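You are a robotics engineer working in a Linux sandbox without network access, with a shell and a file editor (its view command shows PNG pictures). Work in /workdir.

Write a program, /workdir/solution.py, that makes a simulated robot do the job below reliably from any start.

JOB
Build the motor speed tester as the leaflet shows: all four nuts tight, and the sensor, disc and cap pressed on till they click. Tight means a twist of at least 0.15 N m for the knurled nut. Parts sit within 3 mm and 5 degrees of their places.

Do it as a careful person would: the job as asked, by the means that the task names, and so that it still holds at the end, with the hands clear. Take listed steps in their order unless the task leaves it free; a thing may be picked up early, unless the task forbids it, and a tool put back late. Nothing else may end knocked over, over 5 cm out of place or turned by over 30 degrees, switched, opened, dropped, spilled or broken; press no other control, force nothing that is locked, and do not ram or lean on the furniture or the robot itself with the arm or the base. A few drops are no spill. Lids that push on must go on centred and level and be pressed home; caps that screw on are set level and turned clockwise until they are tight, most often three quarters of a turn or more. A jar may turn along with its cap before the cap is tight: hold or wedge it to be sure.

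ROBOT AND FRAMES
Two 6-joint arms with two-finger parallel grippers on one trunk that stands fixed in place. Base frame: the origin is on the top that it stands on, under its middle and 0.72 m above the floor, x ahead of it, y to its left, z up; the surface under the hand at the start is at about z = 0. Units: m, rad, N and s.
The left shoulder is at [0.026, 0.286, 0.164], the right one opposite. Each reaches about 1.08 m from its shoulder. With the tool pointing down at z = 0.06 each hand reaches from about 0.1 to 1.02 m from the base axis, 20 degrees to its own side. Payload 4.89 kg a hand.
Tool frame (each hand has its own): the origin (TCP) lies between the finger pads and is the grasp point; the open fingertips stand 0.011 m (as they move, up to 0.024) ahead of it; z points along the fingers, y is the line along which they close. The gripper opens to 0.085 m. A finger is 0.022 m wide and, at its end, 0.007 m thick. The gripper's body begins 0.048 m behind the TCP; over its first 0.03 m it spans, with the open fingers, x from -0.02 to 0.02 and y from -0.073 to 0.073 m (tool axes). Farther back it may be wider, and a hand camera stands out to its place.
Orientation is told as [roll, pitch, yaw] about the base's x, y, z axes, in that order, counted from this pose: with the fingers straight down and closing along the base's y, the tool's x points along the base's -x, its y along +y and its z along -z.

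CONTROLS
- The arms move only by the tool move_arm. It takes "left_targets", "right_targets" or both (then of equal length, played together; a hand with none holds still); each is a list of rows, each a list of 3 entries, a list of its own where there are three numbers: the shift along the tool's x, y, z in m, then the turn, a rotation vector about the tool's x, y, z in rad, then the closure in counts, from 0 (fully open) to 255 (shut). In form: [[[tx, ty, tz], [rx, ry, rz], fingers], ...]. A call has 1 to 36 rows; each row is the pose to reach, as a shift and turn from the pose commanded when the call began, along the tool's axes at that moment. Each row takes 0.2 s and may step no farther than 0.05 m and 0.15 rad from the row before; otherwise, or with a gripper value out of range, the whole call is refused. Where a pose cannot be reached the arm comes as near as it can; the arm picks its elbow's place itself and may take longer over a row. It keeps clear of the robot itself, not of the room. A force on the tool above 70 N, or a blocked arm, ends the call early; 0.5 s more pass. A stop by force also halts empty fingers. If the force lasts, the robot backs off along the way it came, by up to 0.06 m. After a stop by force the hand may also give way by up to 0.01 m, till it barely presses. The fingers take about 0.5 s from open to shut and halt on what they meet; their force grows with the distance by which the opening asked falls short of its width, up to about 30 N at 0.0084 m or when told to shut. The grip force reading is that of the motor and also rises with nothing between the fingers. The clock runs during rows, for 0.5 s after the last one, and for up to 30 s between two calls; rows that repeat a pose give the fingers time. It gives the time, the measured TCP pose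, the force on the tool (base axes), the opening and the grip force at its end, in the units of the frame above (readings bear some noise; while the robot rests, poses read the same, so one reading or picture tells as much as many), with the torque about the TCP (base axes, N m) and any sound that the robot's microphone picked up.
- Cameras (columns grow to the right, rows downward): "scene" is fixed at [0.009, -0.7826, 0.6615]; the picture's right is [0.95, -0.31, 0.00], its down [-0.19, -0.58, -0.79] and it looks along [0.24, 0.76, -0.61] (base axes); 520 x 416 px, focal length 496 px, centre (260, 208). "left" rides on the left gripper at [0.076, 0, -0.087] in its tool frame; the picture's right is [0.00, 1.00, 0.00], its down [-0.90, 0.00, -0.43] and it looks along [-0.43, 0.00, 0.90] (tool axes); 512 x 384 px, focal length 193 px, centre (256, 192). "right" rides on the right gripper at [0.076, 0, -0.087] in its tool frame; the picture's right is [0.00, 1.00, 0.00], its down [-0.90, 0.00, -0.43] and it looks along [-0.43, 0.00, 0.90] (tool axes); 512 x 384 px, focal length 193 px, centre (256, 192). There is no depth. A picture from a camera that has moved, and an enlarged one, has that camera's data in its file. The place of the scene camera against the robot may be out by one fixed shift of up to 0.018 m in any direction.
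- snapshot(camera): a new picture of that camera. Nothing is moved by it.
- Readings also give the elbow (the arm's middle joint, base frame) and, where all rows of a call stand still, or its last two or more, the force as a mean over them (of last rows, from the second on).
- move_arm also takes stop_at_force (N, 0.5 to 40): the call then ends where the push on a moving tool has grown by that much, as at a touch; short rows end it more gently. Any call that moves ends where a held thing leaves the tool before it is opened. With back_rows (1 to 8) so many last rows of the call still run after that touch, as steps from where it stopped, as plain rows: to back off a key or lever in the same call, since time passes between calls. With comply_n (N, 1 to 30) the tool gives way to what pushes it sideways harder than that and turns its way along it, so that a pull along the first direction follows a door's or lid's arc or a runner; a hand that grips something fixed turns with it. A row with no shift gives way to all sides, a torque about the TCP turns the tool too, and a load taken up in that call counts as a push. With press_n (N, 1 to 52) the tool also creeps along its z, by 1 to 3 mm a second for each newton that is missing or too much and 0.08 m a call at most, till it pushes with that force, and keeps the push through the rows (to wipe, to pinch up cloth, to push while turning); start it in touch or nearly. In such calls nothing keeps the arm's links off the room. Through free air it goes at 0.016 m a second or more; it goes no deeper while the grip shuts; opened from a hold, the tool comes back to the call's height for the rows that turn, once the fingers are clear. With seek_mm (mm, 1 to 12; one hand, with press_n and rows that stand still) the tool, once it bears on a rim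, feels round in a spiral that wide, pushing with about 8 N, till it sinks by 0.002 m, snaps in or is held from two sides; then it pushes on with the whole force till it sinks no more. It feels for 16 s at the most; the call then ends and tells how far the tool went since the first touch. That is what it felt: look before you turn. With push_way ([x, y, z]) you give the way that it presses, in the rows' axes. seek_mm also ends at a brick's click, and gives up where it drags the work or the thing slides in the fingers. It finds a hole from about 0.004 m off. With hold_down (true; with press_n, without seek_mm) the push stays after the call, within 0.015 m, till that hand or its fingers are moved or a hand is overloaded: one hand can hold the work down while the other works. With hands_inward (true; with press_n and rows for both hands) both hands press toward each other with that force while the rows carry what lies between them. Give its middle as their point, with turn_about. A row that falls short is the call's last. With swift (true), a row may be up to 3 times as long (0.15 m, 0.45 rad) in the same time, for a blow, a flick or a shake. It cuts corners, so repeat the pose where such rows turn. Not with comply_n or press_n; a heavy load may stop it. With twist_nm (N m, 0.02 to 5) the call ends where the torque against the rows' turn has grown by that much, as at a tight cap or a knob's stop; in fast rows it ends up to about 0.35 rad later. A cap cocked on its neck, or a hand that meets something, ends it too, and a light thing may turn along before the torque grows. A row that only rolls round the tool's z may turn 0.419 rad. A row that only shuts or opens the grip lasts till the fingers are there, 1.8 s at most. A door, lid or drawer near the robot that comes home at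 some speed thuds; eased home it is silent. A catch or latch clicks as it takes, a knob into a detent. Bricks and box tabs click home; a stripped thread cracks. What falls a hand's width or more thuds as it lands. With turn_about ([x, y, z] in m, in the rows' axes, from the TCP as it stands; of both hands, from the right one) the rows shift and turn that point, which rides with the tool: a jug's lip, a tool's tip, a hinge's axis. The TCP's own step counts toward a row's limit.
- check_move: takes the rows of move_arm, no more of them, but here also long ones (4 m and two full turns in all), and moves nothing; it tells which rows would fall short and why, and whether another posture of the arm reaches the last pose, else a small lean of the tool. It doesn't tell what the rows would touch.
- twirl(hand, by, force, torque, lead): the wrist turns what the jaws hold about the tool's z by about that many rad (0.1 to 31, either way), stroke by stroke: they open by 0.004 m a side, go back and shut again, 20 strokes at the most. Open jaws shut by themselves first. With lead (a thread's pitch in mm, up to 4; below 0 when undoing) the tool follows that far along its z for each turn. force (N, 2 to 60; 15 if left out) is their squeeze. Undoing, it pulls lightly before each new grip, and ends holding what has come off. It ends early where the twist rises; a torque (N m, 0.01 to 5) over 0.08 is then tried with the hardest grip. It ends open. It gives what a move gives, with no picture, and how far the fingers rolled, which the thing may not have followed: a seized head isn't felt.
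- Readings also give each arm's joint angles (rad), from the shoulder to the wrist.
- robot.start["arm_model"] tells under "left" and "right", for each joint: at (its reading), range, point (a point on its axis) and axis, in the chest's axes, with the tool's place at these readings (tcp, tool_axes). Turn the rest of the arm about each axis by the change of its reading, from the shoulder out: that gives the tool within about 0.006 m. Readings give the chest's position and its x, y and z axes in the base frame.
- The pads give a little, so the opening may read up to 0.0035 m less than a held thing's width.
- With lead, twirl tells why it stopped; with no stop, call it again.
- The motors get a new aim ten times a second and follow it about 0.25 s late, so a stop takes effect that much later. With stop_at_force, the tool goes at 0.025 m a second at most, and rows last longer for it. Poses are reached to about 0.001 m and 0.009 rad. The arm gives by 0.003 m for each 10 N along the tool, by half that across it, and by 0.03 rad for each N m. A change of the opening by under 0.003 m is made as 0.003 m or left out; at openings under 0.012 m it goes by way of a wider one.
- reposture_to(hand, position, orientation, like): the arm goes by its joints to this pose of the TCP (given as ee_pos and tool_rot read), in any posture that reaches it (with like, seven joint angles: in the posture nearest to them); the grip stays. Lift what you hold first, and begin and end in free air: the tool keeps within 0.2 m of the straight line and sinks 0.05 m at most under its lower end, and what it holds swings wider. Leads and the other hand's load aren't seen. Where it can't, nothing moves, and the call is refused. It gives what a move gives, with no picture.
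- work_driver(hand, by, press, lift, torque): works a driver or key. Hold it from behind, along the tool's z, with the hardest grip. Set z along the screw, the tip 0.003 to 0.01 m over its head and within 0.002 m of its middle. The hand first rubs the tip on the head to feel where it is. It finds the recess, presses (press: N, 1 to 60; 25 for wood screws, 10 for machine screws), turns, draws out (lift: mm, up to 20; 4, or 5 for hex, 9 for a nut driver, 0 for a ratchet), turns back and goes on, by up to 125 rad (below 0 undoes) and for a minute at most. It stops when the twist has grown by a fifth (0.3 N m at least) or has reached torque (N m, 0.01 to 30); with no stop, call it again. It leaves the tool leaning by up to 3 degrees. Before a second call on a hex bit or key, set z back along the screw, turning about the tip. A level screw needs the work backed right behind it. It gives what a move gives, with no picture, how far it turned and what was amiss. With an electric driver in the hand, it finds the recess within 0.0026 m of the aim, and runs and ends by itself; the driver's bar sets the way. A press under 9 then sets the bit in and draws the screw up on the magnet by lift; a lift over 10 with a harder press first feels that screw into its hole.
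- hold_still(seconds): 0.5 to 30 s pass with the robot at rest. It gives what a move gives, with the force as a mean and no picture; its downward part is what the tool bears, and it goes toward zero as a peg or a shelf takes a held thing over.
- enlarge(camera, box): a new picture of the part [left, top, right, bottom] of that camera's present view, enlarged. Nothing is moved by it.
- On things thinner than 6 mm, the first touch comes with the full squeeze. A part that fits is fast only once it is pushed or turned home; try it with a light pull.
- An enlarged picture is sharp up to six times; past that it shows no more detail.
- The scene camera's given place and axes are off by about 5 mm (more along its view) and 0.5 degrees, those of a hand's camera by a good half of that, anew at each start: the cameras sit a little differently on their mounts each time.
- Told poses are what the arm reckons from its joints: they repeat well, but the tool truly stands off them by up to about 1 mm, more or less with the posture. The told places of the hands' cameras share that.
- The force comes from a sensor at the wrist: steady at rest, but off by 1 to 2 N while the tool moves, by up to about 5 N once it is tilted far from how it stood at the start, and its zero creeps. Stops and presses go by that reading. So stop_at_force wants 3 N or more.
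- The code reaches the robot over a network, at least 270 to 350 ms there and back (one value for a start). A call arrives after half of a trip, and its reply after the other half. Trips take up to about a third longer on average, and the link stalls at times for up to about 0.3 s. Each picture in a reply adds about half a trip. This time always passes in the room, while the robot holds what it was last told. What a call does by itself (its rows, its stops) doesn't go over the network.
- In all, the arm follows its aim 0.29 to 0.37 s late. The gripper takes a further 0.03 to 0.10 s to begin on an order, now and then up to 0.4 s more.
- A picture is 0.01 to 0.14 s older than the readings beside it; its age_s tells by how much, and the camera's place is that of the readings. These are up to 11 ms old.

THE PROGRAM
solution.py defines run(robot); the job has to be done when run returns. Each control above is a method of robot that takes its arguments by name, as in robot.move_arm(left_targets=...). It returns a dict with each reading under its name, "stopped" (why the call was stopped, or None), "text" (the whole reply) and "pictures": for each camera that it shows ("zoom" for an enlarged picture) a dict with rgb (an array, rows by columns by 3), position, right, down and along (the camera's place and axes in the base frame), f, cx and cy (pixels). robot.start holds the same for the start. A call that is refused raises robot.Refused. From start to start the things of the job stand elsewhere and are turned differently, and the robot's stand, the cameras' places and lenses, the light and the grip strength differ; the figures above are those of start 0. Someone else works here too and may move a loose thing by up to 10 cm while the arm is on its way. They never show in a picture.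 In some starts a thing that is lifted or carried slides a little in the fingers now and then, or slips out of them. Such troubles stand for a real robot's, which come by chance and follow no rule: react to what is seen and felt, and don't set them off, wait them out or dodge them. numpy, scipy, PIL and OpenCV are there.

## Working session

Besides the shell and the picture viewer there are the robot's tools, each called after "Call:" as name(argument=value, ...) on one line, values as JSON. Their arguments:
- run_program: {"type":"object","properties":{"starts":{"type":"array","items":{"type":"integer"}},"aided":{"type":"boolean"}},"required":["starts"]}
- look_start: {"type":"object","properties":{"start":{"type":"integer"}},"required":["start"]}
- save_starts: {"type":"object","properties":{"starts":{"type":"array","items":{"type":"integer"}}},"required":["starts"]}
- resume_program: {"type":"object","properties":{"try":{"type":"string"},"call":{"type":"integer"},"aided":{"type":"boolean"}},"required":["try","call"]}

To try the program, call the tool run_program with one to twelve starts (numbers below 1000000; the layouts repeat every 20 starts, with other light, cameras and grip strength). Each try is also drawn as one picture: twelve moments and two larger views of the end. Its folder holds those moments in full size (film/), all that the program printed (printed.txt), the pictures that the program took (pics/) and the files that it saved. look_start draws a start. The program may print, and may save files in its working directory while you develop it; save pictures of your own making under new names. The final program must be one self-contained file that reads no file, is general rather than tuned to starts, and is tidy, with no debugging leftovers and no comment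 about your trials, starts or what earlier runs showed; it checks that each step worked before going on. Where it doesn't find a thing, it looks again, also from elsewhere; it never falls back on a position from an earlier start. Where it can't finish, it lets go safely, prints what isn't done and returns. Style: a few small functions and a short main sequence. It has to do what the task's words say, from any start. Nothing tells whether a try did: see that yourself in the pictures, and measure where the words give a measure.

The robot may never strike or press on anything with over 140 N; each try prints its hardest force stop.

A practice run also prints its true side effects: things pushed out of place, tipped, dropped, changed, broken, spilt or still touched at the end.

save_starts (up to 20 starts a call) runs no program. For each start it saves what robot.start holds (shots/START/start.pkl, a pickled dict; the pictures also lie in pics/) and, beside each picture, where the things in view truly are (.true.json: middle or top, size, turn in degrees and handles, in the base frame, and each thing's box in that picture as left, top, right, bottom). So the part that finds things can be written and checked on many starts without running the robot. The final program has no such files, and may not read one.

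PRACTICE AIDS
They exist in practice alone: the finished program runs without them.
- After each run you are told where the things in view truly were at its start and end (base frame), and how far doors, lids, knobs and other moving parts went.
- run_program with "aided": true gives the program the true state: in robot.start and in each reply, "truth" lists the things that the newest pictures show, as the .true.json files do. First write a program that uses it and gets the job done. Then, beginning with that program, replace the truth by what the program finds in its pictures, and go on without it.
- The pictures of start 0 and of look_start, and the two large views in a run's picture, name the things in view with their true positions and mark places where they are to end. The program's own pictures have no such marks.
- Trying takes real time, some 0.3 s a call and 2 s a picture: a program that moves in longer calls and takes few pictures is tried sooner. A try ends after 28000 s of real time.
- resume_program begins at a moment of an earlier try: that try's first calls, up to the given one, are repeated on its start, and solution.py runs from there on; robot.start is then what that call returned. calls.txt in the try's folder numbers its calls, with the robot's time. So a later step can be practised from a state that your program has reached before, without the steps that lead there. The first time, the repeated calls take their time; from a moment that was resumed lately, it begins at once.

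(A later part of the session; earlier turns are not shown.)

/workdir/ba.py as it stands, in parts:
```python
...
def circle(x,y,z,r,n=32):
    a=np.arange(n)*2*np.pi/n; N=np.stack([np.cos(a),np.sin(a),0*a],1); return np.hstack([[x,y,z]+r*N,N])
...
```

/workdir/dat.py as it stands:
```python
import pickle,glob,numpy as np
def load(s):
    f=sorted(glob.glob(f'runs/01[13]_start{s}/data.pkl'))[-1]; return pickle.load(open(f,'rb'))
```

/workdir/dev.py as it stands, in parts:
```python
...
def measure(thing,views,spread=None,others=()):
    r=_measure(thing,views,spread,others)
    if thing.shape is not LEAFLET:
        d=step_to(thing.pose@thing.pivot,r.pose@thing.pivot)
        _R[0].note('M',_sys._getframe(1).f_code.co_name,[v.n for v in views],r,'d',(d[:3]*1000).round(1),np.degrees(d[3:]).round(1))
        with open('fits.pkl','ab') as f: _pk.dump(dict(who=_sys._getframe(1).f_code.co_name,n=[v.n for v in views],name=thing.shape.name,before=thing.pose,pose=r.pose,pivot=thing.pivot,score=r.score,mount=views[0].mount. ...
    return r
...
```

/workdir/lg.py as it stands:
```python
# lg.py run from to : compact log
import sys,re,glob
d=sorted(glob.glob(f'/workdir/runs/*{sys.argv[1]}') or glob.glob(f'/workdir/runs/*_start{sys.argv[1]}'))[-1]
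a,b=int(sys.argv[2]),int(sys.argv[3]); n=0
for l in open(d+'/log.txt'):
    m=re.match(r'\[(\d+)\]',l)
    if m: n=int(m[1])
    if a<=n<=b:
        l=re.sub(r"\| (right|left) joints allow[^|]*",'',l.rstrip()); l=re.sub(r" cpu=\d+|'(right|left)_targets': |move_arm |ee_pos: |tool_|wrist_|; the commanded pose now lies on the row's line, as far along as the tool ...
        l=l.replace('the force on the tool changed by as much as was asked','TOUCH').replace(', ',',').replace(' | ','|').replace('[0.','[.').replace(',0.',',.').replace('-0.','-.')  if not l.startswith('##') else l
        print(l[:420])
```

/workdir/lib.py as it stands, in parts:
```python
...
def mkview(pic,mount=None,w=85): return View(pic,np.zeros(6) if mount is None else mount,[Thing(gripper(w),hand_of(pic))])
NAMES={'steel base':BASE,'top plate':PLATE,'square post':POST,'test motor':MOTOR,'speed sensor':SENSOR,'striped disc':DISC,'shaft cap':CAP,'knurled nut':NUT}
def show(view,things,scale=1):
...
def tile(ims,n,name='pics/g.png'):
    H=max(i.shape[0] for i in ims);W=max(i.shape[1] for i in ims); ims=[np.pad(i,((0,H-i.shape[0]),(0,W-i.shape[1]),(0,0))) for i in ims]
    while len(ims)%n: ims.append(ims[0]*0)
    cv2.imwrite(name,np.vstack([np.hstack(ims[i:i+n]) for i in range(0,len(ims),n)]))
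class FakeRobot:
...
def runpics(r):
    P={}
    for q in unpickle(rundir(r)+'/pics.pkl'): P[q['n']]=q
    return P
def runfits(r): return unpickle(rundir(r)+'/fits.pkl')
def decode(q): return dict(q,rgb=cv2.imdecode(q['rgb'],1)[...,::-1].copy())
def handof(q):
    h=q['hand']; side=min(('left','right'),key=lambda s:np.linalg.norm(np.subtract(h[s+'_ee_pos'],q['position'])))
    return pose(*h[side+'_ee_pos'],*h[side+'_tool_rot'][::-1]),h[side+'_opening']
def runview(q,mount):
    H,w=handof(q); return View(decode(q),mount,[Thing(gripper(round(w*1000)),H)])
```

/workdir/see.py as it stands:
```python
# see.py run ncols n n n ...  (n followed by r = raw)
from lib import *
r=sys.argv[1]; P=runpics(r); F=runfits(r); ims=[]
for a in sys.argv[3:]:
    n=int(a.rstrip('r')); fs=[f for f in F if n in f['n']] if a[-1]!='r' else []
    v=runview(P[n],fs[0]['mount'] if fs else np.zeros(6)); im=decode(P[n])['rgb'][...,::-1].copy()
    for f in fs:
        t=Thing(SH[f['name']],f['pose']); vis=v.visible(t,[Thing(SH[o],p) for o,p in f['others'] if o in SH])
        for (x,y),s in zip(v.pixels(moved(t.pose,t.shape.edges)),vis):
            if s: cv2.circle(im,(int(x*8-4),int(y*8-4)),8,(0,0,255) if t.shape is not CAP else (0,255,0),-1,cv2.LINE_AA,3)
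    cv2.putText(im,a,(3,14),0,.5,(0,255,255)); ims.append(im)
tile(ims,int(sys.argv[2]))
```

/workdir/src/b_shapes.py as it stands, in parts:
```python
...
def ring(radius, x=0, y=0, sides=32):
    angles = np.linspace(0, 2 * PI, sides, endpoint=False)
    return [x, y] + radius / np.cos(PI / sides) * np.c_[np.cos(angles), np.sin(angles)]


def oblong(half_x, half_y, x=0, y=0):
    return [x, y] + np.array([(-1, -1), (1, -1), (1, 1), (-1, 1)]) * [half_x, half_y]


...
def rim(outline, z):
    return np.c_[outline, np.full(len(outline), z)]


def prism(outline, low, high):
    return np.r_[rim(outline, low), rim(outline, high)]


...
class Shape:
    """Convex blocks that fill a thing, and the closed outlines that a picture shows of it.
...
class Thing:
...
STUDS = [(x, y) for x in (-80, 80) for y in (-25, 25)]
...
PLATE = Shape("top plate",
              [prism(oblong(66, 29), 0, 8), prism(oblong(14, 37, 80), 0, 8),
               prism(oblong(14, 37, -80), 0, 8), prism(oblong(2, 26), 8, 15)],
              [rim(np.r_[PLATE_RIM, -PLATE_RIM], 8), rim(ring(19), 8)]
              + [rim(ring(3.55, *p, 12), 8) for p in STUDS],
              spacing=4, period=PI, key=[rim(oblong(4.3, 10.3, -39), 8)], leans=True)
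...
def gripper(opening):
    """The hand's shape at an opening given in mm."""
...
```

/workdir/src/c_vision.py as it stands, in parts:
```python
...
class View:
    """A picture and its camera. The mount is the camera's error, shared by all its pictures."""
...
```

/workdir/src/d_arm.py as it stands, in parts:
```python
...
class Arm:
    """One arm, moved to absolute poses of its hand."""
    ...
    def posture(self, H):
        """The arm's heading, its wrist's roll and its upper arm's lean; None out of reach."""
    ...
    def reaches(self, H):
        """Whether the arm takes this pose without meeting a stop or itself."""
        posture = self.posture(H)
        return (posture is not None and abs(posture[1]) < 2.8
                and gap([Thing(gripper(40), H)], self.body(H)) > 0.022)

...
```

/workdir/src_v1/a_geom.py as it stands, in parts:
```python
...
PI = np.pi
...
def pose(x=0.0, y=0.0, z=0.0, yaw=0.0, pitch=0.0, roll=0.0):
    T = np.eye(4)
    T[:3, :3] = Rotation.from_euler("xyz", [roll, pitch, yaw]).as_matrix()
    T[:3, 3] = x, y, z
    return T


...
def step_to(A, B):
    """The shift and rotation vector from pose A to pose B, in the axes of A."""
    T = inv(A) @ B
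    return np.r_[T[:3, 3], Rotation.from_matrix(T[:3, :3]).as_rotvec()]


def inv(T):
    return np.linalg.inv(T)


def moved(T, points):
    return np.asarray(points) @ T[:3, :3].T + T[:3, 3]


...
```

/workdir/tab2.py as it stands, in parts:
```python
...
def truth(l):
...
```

```bash
cd /workdir && python3 see.py 017_start7 3 35 39 40 129 130 130r && cp pics/g.png pics/g1.png && python3 see.py 017_start31 3 35 39 123 127 && python3 -c "
import cv2,numpy as np
a=cv2.imread('pics/g1.png');b=cv2.imread('pics/g.png');cv2.imwrite('pics/g.png',cv2.resize(np.vstack([a,b]),None,fx=.8,fy=.8,interpolation=cv2.INTER_AREA))"; python3 lg.py 017_start31 119 127; python3 lg.py 017_start7 107 111
```

```text
[119] enlarge {camera: right,box: [180,48,326,292]} <fit/pick/look>
## M pick [119] <top plate [411.8, -69.9, 7.9] yaw81.4 tilt4.8 s1.00> d [0.2, 0.2, 0.0] [-0.0, 0.0, 0.0]
[120] {2 rows last [-.0001,.0002,.0101] [-.0,.0,-.0] 39} <fit/pick/straight>
    time: 230.6|[.4114,-.0748,.0628]|rot: [-.003,-.085,1.419]|force: [.2,.6,1.1]|torque: [-.09,.03,.01]|opening: 0.0725|grip_force: 0.1 
[121] {2 rows last [-.0001,.0001,.035] [-.0,-.0,-.0] 39,stop_at_force: 6} <fit/pick/straight>
    time: 233.2|[.4111,-.0716,.0279]|rot: [-.003,-.085,1.419]|force: [.2,.5,.9]|torque: [-.08,.04,.02]|opening: 0.0725|grip_force: 0.1 
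[122] {2 rows last [-.0,.0,-.0] [-.0,-.0,.0] 255} <fit/pick/set_fingers>
    time: 235.7|[.4111,-.0716,.0282]|rot: [-.003,-.087,1.419]|force: [.0,.5,1.0]|mean force: [.13,.44,1.07]|torque: [-.09,.01,.01]|opening: 0.058|grip_force: 31.6 
[123] enlarge {camera: right,box: [144,24,359,342]} <pick/measure_held/look>
## M measure_held [123] <top plate [411.7, -69.7, 8.0] yaw81.4 tilt4.7 s0.99> d [0.3, -0.3, 0.1] [0.0, 0.3, 0.1]
## M measure_held [123] <top plate [411.7, -69.8, 7.9] yaw81.4 tilt5.0 s0.97> d [0.1, -0.3, -0.0] [0.0, -0.0, 0.1]
[124] {2 rows last [-.0,-.0001,-.025] [-.0,.0,-.0] 255,stop_at_force: 15} <fit/pick/straight>
    time: 238.6|[.4108,-.0736,.0532]|rot: [-.003,-.087,1.419]|force: [.5,.6,-1.8]|torque: [-.08,.07,.01]|opening: 0.058|grip_force: 31.9 
[125] {3 rows last [-.0,-.0001,-.055] [-.0,.0,-.0] 255} <fit/pick/straight>
    time: 240.2|[.4104,-.078,.1082]|rot: [-.002,-.085,1.417]|force: [.3,.6,-2.0]|torque: [-.09,.03,-.01]|opening: 0.058|grip_force: 31.8 
[126] {15 rows last [.0644,.2117,-.0684] [.061,.069,1.453] 255} <fit/go/travel>
    time: 244.3|[.1909,-.1164,.1707]|rot: [.0,.001,-.033]|force: [.3,.3,-1.6]|torque: [-.03,.05,.01]|opening: 0.058|grip_force: 31.5 
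[127] enlarge {camera: right,box: [143,24,357,342]} <fit/measure_held/look>
## M measure_held [127] <top plate [190.2, -114.9, 145.8] yaw-1.9 tilt0.3 s0.91> d [-0.8, 1.8, -4.5] [0.0, 0.3, -0.1]
## M measure_held [127] <top plate [191.1, -116.0, 150.3] yaw-1.9 tilt0.1 s0.37> d [0.1, 0.7, 0.0] [0.0, -0.0, -0.1]
## FAILED the top plate is not in the fingers
[107] {2 rows last [.0,.0004,.0244] [.001,.0,.005] 255} <fit/fit/straight>
    time: 190.0|[.3394,-.042,.2176]|rot: [.005,-.002,-.033]|force: [-.4,-.5,.2]|torque: [.05,-.08,.04]|opening: 0.0147|grip_force: 39.3 
[108] {4 rows last [.0,-.0,.115] [.0,-.0,.0] 255,stop_at_force: 8} <fit/lower/straight>
    time: 192.0|[.3396,-.0419,.1985]|rot: [.005,.0,-.033]|force: [-.6,-.5,1.3]|torque: [.07,-.04,.03]|opening: 0.0147|grip_force: 40.0|stopped in row 1: TOUCH
## LEFT post [0.5, -0.0, 92.1, 5.0, 0.0, 4.1]
[109] {4 rows last [.0,.0,-.0] [-.0,.0,.0] 255,press_n: 15,seek_mm: 3} <fit/lower/press>
    time: 202.9|[.338,-.0413,.1184]|rot: [-.008,-.011,-.033]|force: [-.4,.3,-.4]|mean force: [-.45,-.02,1.63]|torque: [-.04,-.06,.01]|opening: 0.0152|grip_force: 39.8|the right tool went since the first touch: [-.0013,.0005,-.0801]
## SOUGHT post [-1.1, 0.5, 12.0, -8.0, -11.0, 4.1]
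[110] {2 rows last [.0002,.0001,.016] [-.0,.0,.0] 255,stop_at_force: 8} <fit/lower/straight>
    time: 204.6|[.3381,-.0415,.1064]|rot: [-.007,-.011,-.033]|force: [-.7,.4,2.1]|torque: [-.02,-.07,.01]|opening: 0.0152|grip_force: 39.6|stopped in row 2: TOUCH
## LEFT post [-1.0, 0.3, -0.0, -7.0, -11.0, 4.1]
[111] {2 rows last [.0,.0,-.0] [.0,-.0,.0] 186} <fit/let_go/set_fingers>
    time: 206.2|[.338,-.0415,.1064]|rot: [-.007,-.011,-.033]|force: [-.5,.0,1.4]|mean force: [-.57,.02,1.48]|torque: [-.01,-.06,-.01]|opening: 0.0231|grip_force: 0.1 
```

View /workdir/pics/g.png

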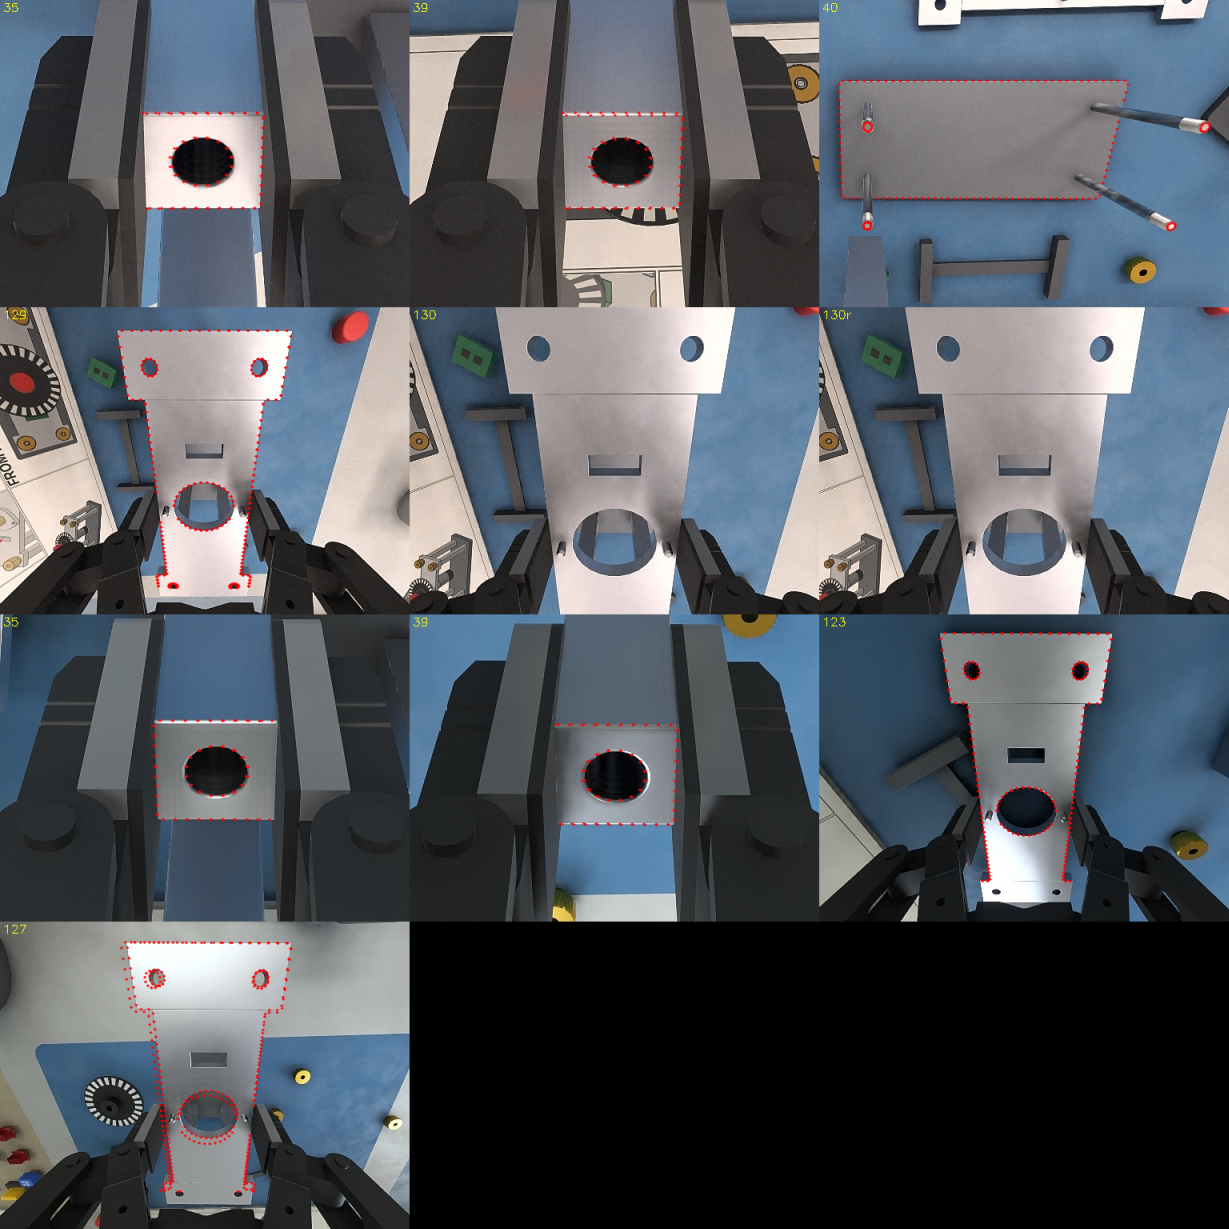

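```bash
cd /workdir && cat > t21.py <<'E'
from lib import *
r='017_start31'; P=runpics(r); F=runfits(r)
for n in 123,127:
    f=[f for f in F if f['n']==[n]][0]; v=runview(P[n],f['mount']); H,w=handof(P[n])
    t=measure(Thing(PLATE,f['before'],pivot=f['pivot']),[v],(.004,.003,.008,.1,.05,.02))
    t=measure(t,[v],(.002,.002,.002,.03,.02,.02))
    print(n,w,t.score,step_to(H,t.pose)*[1000,1000,1000,57,57,57])
# posts with the foot's outline and pads masked
for top in 7.4,7.1:
  P2=Shape("post", [prism(oblong(7.5, 7.5), 0, 90)],[rim(oblong(top,top), 90), rim(ring(3.75, sides=16), 90)], spacing=1.5, period=PI / 2)
  for r in '017_start7','017_start31','017_start13':
    P=runpics(r); F=runfits(r)
    for f in [f for f in F if f['who']=='measure_held' and f['name']=='post' and f['spread'][2]>0]:
        q=P[f['n'][0]]; H,w=handof(q); v=View(decode(q),f['mount'],[Thing(gripper(round(w*1000)-2),H)])
        t0=Thing(P2,H@inv(f['pivot']),pivot=f['pivot'])
        a=measure(t0,[v],(.003,.002,0,0,0,.02)); b=measure(t0,[v],(.003,.002,0.006,0,0,.02))
        print(top,r,f['n'],round(w*1000,1),*[(round(t.score,2),(step_to(H,t.pose@t.pivot)*[1000,1000,1000,57,57,57])[[0,1,2,5]].round(1).tolist()) for t in (a,b)])
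E
python3 t21.py
```

```text
123 0.058 1.0 [  0.1885  -0.2946 -20.3132   0.0737   0.2572   0.1049]
127 0.058 0.9 [ -0.7259   1.532  -24.8658  -0.2797   0.1698   0.0364]
7.4 017_start7 [35] 14.7 (np.float64(0.84), [-0.4, -1.1, 0.0, 0.3]) (np.float64(0.93), [1.4, -1.0, -2.1, -0.1])
7.4 017_start7 [39] 14.7 (np.float64(0.97), [0.2, -0.5, -0.0, -0.1]) (np.float64(1.0), [3.0, -0.5, -3.0, 0.2])
7.4 017_start7 [57] 14.7 (np.float64(0.89), [-0.2, -1.2, 0.0, 0.0]) (np.float64(0.93), [1.4, -1.1, -1.7, -0.1])
7.4 017_start7 [61] 14.7 (np.float64(1.0), [0.7, -0.2, -0.0, -0.2]) (np.float64(1.0), [1.1, -0.2, -0.4, -0.3])
7.4 017_start7 [79] 14.7 (np.float64(1.0), [-1.1, 0.2, 0.0, 0.4]) (np.float64(1.0), [-0.3, 0.3, -0.9, 0.4])
7.4 017_start7 [83] 14.7 (np.float64(0.82), [-1.3, -1.0, -0.0, -0.1]) (np.float64(0.89), [2.0, -0.7, -3.7, -0.2])
7.4 017_start7 [101] 14.7 (np.float64(1.0), [-0.4, -0.1, 0.0, 0.2]) (np.float64(1.0), [1.7, -0.1, -2.2, 0.2])
7.4 017_start7 [105] 14.7 (np.float64(1.0), [-0.6, -0.2, 0.0, -0.2]) (np.float64(1.0), [-0.1, -0.2, -0.6, -0.2])
7.4 017_start31 [35] 14.8 (np.float64(0.98), [-0.3, 1.2, 0.0, 0.2]) (np.float64(0.98), [0.1, 1.1, -0.5, 0.2])
7.4 017_start31 [39] 14.8 (np.float64(0.94), [0.1, -0.4, 0.0, 0.5]) (np.float64(0.97), [-0.8, -0.4, 1.1, 0.3])
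7.4 017_start31 [57] 14.8 (np.float64(0.95), [-0.8, 1.1, 0.0, 0.3]) (np.float64(0.98), [-0.1, 1.0, -0.9, 0.1])
7.4 017_start31 [61] 15.1 (np.float64(0.8), [-1.6, -0.8, 0.0, -0.6]) (np.float64(0.89), [-0.9, -0.9, -1.0, -0.5])
7.4 017_start31 [79] 14.8 (np.float64(0.91), [-0.5, -1.0, 0.0, 0.1]) (np.float64(0.86), [-0.9, -1.0, 0.4, -0.1])
7.4 017_start31 [83] 14.8 (np.float64(0.84), [-0.5, -0.8, 0.0, -1.3]) (np.float64(0.89), [1.6, -0.8, -2.7, 0.1])
7.4 017_start31 [101] 15.1 (np.float64(0.93), [0.4, -0.9, 0.0, -1.0]) (np.float64(0.91), [0.2, -1.0, 0.2, -0.7])
7.4 017_start31 [105] 14.8 (np.float64(0.91), [0.7, -0.8, -0.0, -0.5]) (np.float64(0.93), [1.3, -0.8, -0.8, -0.4])
7.4 017_start13 [35] 14.8 (np.float64(1.0), [-0.9, -0.5, 0.0, 0.2]) (np.float64(1.0), [-0.0, -0.5, -1.0, -0.3])
7.4 017_start13 [39] 14.8 (np.float64(1.0), [-0.6, -0.5, 0.0, 0.3]) (np.float64(1.0), [1.7, -0.5, -2.6, 0.1])
7.4 017_start13 [57] 15.1 (np.float64(1.0), [-0.6, -0.4, 0.0, 0.0]) (np.float64(1.0), [-0.2, -0.4, -0.4, 0.2])
7.4 017_start13 [61] 15.1 (np.float64(0.97), [0.2, -0.3, -0.0, 0.0]) (np.float64(0.97), [2.0, -0.3, -1.9, -0.2])
7.4 017_start13 [81] 14.8 (np.float64(0.97), [0.3, 0.2, 0.0, -1.2]) (np.float64(0.94), [1.1, 0.2, -0.9, -0.6])
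7.4 017_start13 [85] 14.8 (np.float64(1.0), [0.4, -0.5, 0.0, -0.1]) (np.float64(1.0), [2.9, -0.5, -2.7, -0.1])
7.4 017_start13 [105] 14.8 (np.float64(1.0), [-0.6, -0.4, 0.0, -0.4]) (np.float64(1.0), [0.3, -0.4, -1.1, -0.2])
7.4 017_start13 [109] 15.1 (np.float64(1.0), [-0.7, -0.4, -0.0, -0.1]) (np.float64(1.0), [2.3, -0.5, -3.5, -0.5])
7.1 017_start7 [35] 14.7 (np.float64(0.98), [-0.3, -0.8, 0.0, -0.2]) (np.float64(0.98), [-1.4, -0.9, 1.1, -0.1])
7.1 017_start7 [39] 14.7 (np.float64(0.98), [0.3, -0.6, -0.0, 0.1]) (np.float64(0.98), [0.5, -0.6, -0.2, 0.1])
7.1 017_start7 [57] 14.7 (np.float64(0.9), [-0.1, -0.9, 0.0, 0.0]) (np.float64(0.98), [-1.2, -1.0, 1.2, -0.0])
7.1 017_start7 [61] 14.7 (np.float64(1.0), [0.8, -0.2, -0.0, -0.4]) (np.float64(0.97), [0.1, -0.2, 0.9, -0.4])
7.1 017_start7 [79] 14.7 (np.float64(0.82), [-1.0, 0.2, 0.0, 1.0]) (np.float64(1.0), [-3.0, 0.2, 2.1, 0.4])
7.1 017_start7 [83] 14.7 (np.float64(0.98), [-1.2, -0.7, -0.0, -0.0]) (np.float64(1.0), [-0.6, -0.6, -0.6, -0.1])
7.1 017_start7 [101] 14.7 (np.float64(1.0), [-0.3, -0.1, 0.0, 0.5]) (np.float64(0.97), [-1.1, -0.1, 1.0, 0.3])
7.1 017_start7 [105] 14.7 (np.float64(1.0), [-0.5, -0.2, 0.0, 0.1]) (np.float64(1.0), [-1.1, -0.2, 0.7, 0.2])
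7.1 017_start31 [35] 14.8 (np.float64(1.0), [-0.2, 1.0, 0.0, 0.2]) (np.float64(0.88), [-2.7, 1.2, 2.9, 0.1])
7.1 017_start31 [39] 14.8 (np.float64(0.98), [0.3, -0.4, 0.0, -0.1]) (np.float64(0.83), [-3.2, -0.6, 4.0, 0.2])
7.1 017_start31 [57] 14.8 (np.float64(1.0), [-0.7, 0.8, -0.0, 0.1]) (np.float64(0.85), [-2.9, 1.0, 2.6, 0.1])
7.1 017_start31 [61] 15.1 (np.float64(0.98), [-1.4, -0.7, 0.0, -0.4]) (np.float64(0.98), [-1.1, -0.6, -0.3, -0.4])
7.1 017_start31 [79] 14.8 (np.float64(1.0), [-0.3, -0.7, 0.0, 0.1]) (np.float64(1.0), [-1.1, -0.8, 1.0, -0.1])
7.1 017_start31 [83] 14.8 (np.float64(0.98), [-0.5, -0.7, 0.0, -0.0]) (np.float64(0.95), [-0.7, -0.7, 0.3, 0.1])
7.1 017_start31 [101] 15.1 (np.float64(1.0), [0.6, -0.7, 0.0, -0.9]) (np.float64(0.8), [-2.4, -0.9, 3.4, -0.8])
7.1 017_start31 [105] 14.8 (np.float64(0.78), [0.6, -0.6, -0.0, -0.2]) (np.float64(0.98), [-1.2, -0.6, 2.3, -0.2])
7.1 017_start13 [35] 14.8 (np.float64(0.85), [-0.8, -0.5, 0.0, 0.0]) (np.float64(0.85), [-2.6, -0.7, 1.9, 0.0])
7.1 017_start13 [39] 14.8 (np.float64(1.0), [-0.5, -0.5, 0.0, 0.1]) (np.float64(1.0), [-0.6, -0.5, 0.1, 0.1])
7.1 017_start13 [57] 15.1 (np.float64(0.81), [-0.5, -0.4, -0.0, 0.1]) (np.float64(0.88), [-2.9, -0.6, 2.6, 0.0])
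7.1 017_start13 [61] 15.1 (np.float64(0.98), [0.3, -0.4, 0.0, 0.2]) (np.float64(0.95), [-0.4, -0.4, 0.8, 0.2])
7.1 017_start13 [81] 14.8 (np.float64(0.97), [0.3, 0.2, 0.0, -0.5]) (np.float64(1.0), [-1.0, 0.2, 1.5, -0.2])
7.1 017_start13 [85] 14.8 (np.float64(1.0), [0.5, -0.4, -0.0, 0.0]) (np.float64(1.0), [0.3, -0.5, 0.3, -0.0])
7.1 017_start13 [105] 14.8 (np.float64(0.77), [-0.5, -0.4, 0.0, -0.3]) (np.float64(0.88), [-2.2, -0.5, 1.9, -0.4])
7.1 017_start13 [109] 15.1 (np.float64(0.98), [-0.6, -0.5, 0.0, -0.1]) (np.float64(1.0), [-0.4, -0.4, -0.3, -0.1])
```

```bash
cd /workdir && python3 tab2.py | cut -c1-230; cat > map.py <<'E'
# map.py l l l : top view of layouts
from lib import *
from tab2 import truth
ims=[]
for l in map(int,sys.argv[1:]):
    yc=.5 if l in(1,5,6,10,12,14,19) else -.1
    im=np.full((400,480,3),255,np.uint8); S=500
    px=lambda p:np.int32(np.c_[240-(np.reshape(p,(-1,2))[:,1]-yc)*S,370-np.reshape(p,(-1,2))[:,0]*S])
    for ax in (.06,.42),(.06,-.42):
        for r in .076,.215,.25: cv2.circle(im,tuple(map(int,px(ax)[0])),int(r*S),(180,180,180))
    for t in truth(l):
        P=pose(*t['centre'][:2],0,np.radians(t['yaw'])); sx,sy=np.array(t['size'][:2])/2
        c=(0,0,0) if t['name'] in NAMES else (150,150,255)
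        cv2.polylines(im,[px(moved(P,np.c_[oblong(sx,sy),np.zeros(4)])[:,:2])],True,c)
        if t['name'] in NAMES and 'post' not in t['name']: cv2.putText(im,t['name'].split()[-1][:3],tuple(map(int,px(t['centre'][:2])[0])),0,.35,(200,0,0))
        if t['name']=='steel base':
            for q in px(moved(P,[(x/1000,y/1000,0) for x,y in STUDS])[:,:2]): cv2.circle(im,tuple(map(int,q)),2,(0,0,255),-1)
    cv2.putText(im,str(l),(5,20),0,.7,(0,0,0)); ims.append(im)
tile(ims,3)
E
python3 map.py 1 10 12 19 5 6
```

```text
0 -0.1 14 BASE(0.167,0.124,106) r0.47-0.64 | IDLE steel base 0.23 | cap r0.161@56 y-91
1 0.5 14 BASE(0.265,0.457,-16) r0.13-0.29 | sensor r0.248@-36 y178 | nut r0.241@49 y34
2 -0.1 14 BASE(0.252,-0.086,129) r0.34-0.44 | disc r0.237@15 y4
3 -0.1 14 BASE(0.219,-0.085,-77) r0.29-0.45 | sensor r0.174@-20 y178
4 -0.1 14 BASE(0.175,-0.154,174) r0.25-0.34 | disc r0.210@33 y-180 | cap r0.131@59 y-24
5 0.5 14 BASE(0.331,0.467,-96) r0.24-0.33 | sensor r0.117@-17 y153 | cap r0.166@-39 y-67 | nut r0.199@55 y-107 | nut r0.259@44 y38
6 0.5 14 BASE(0.296,0.517,-84) r0.22-0.31 | sensor r0.153@-45 y68 | disc r0.236@-27 y-89 | cap r0.139@-2 y96
7 -0.1 14 BASE(0.362,-0.123,-92) r0.35-0.50 | cap r0.232@52 y92
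8 -0.1 14 BASE(0.376,-0.126,-88) r0.36-0.50 | disc r0.181@27 y44
9 -0.1 14 BASE(0.351,-0.13,-74) r0.36-0.47 | plate r0.758@62 y172 | disc r0.211@11 y169 | cap r0.179@54 y20
10 0.5 14 BASE(0.316,0.502,51) r0.19-0.35 | motor r0.193@-26 y102 | nut r0.145@41 y180 | cap r0.202@-76 y-87
11 -0.1 14 BASE(0.19,-0.117,-2) r0.29-0.39 | disc r0.255@36 y-10
12 0.5 14 BASE(0.365,0.519,-85) r0.29-0.37 | motor r0.187@-20 y161 | disc r0.128@-83 y87 | nut r0.236@36 y-100 | nut r0.171@13 y27 | nut r0.220@51 y-129
13 -0.1 14 BASE(0.328,-0.113,-108) r0.32-0.49
14 0.5 14 BASE(0.353,0.487,87) r0.26-0.35 | sensor r0.130@-57 y-84 | disc r0.253@-28 y-98 | nut r0.195@20 y48 | nut r0.203@42 y33
15 -0.1 14 BASE(0.338,-0.129,-67) r0.35-0.46 | motor r0.230@71 y158 | cap r0.139@-6 y-68
16 -0.1 14 BASE(0.228,-0.086,72) r0.29-0.46 | disc r0.252@32 y-167 | cap r0.202@61 y-32
17 -0.1 14 BASE(0.313,-0.152,174) r0.30-0.44 | disc r0.202@23 y142
18 -0.1 14 BASE(0.351,-0.091,-95) r0.36-0.52 | disc r0.173@43 y49
19 0.5 14 BASE(0.341,0.613,-100) r0.27-0.42 | motor r0.173@-10 y-152 | nut r0.157@34 y109
{('fuse block', 0.009), ('plate rest', 0.012), ('peg board', 0.026), ('fuse', 0.03), ('relay', 0.025), ('orange banana plug', 0.011), ('speed tester leaflet', 0.265), ('control board leaflet', 0.265), ('motor driver', 0.023)}
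```

View /workdir/pics/g.png

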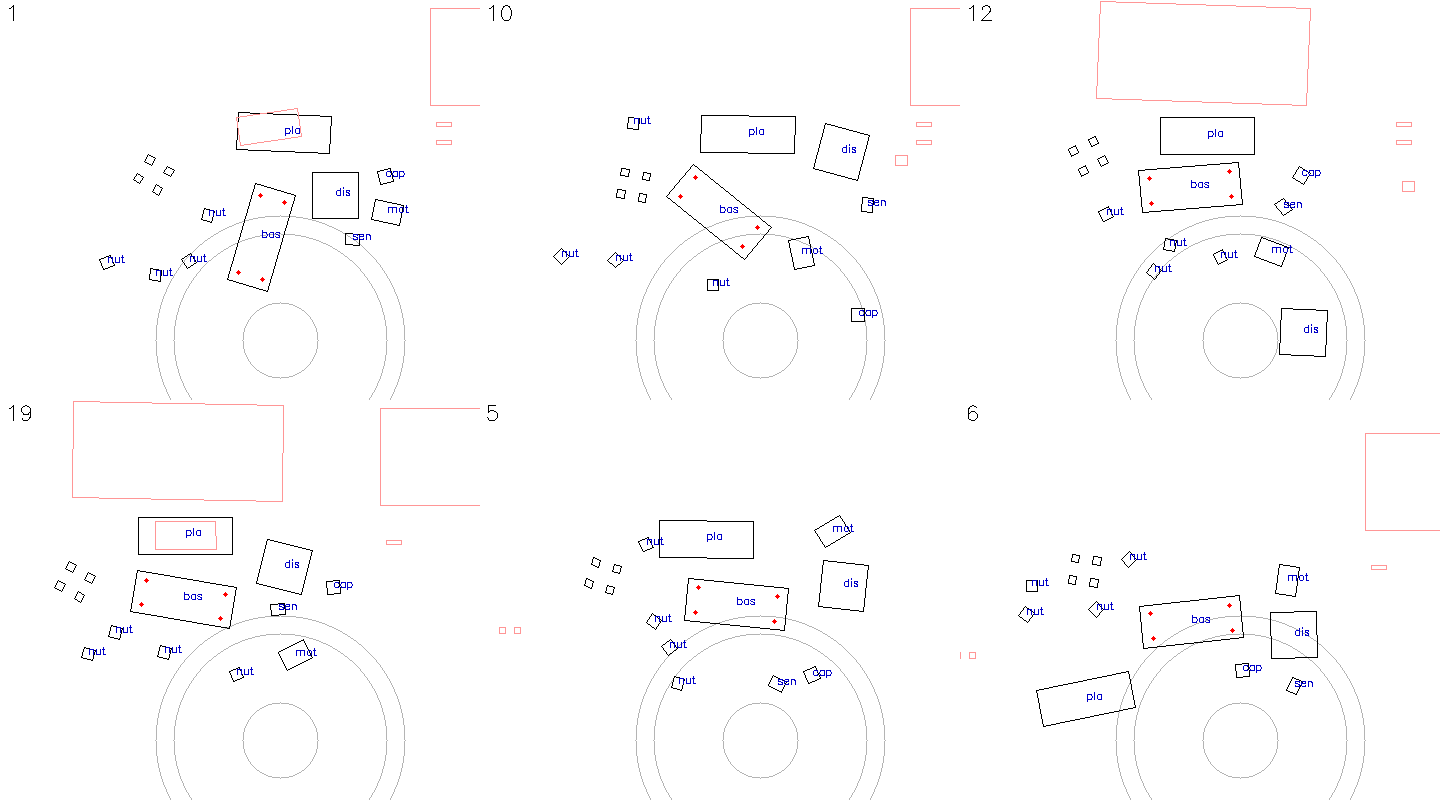

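```bash
cd /workdir && cat > t22.py <<'E'
from lib import *
arm=Arm(FakeRobot(1),'left')
for z in .03,.06,.1,.135,.17,.22,.26:
    out=[]
    for r in np.arange(.17,.3,.01):
        ok=[]
        for roll in np.arange(-2.6,2.7,.4):
            H=pose(.06+r,.42,z); h=arm.posture(H)[0]; H=pose(.06+r,.42,z,h+roll); ok.append(arm.reaches(H))
        out.append(f'{r:.2f}:{sum(ok):2d}')
    print(z,*out)
E
python3 t22.py; grep -h "check_move" -r runs/*/calls.txt | wc -l; cat x_reach.py | head -40
```

```text
682

import pickle
def run(robot):
    side='right'; a=Arm(robot,side); Arm(robot,'left').stand_aside()
    a.travel(pose(*a.shoulder[:2],0.25,0.3)@pose(0.36))
    dice=np.random.default_rng(int(abs(robot.start['pictures']['scene']['rgb'].mean()*1000))); out=[]
    while len(out)<330:
        r=dice.uniform(.11,.27); z=dice.choice([.022,.028,.1,.135,.2]); lean=dice.choice([0,0,.2,.4,.6,.8]); yaw=dice.uniform(-1,1)*(1.2 if lean else 2.8)
        H=pose(*a.shoulder[:2],z,0.3)@pose(r,yaw=yaw,pitch=lean)
        w=np.hypot(*(moved(H,[0,0,.242])-a.shoulder)[:2])
        if not .17<w<.31: continue
        a.opening=.04
        B=H@pose(z=.06); path=(a.route(a.aim,B)+a.route(B,H))[-36:]
        t=robot.check_move(**a.rows(path))['text']; out.append((r,z,lean,yaw,H,len(path),t))
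    pickle.dump(out,open('reach.pkl','wb'))Traceback (most recent call last):
  File "/workdir/t22.py", line 8, in <module>
    H=pose(.06+r,.42,z); h=arm.posture(H)[0]; H=pose(.06+r,.42,z,h+roll); ok.append(arm.reaches(H))
                           ~~~~~~~~~~~~~~^^^
TypeError: 'NoneType' object is not subscriptable
```

```bash
cd /workdir && sed -i 's/h=arm.posture(H)\[0\]/h=(arm.posture(H) or [0])[0]/' t22.py && python3 t22.py
```

```text
0.03 0.17: 0 0.18: 0 0.19: 0 0.20: 0 0.21: 0 0.22: 0 0.23: 0 0.24: 0 0.25:14 0.26:14 0.27:14 0.28:14 0.29:14
0.06 0.17: 0 0.18: 0 0.19: 0 0.20: 0 0.21: 9 0.22:10 0.23:12 0.24:14 0.25:14 0.26:14 0.27:14 0.28:14 0.29:14
0.1 0.17: 0 0.18: 0 0.19: 0 0.20: 0 0.21: 2 0.22:10 0.23:12 0.24:14 0.25:14 0.26:14 0.27:14 0.28:14 0.29:14
0.135 0.17: 0 0.18: 0 0.19: 0 0.20: 2 0.21:10 0.22:11 0.23:14 0.24:14 0.25:14 0.26:14 0.27:14 0.28:14 0.29:14
0.17 0.17: 0 0.18: 0 0.19: 5 0.20:14 0.21:14 0.22:14 0.23:14 0.24:14 0.25:14 0.26:14 0.27:14 0.28:14 0.29:14
0.22 0.17: 1 0.18:10 0.19:14 0.20:14 0.21:14 0.22:14 0.23:14 0.24:14 0.25:14 0.26:14 0.27:14 0.28:14 0.29:14
0.26 0.17:14 0.18:14 0.19:14 0.20:14 0.21:14 0.22:14 0.23:14 0.24:14 0.25:14 0.26:14 0.27:14 0.28:14 0.29:14
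```

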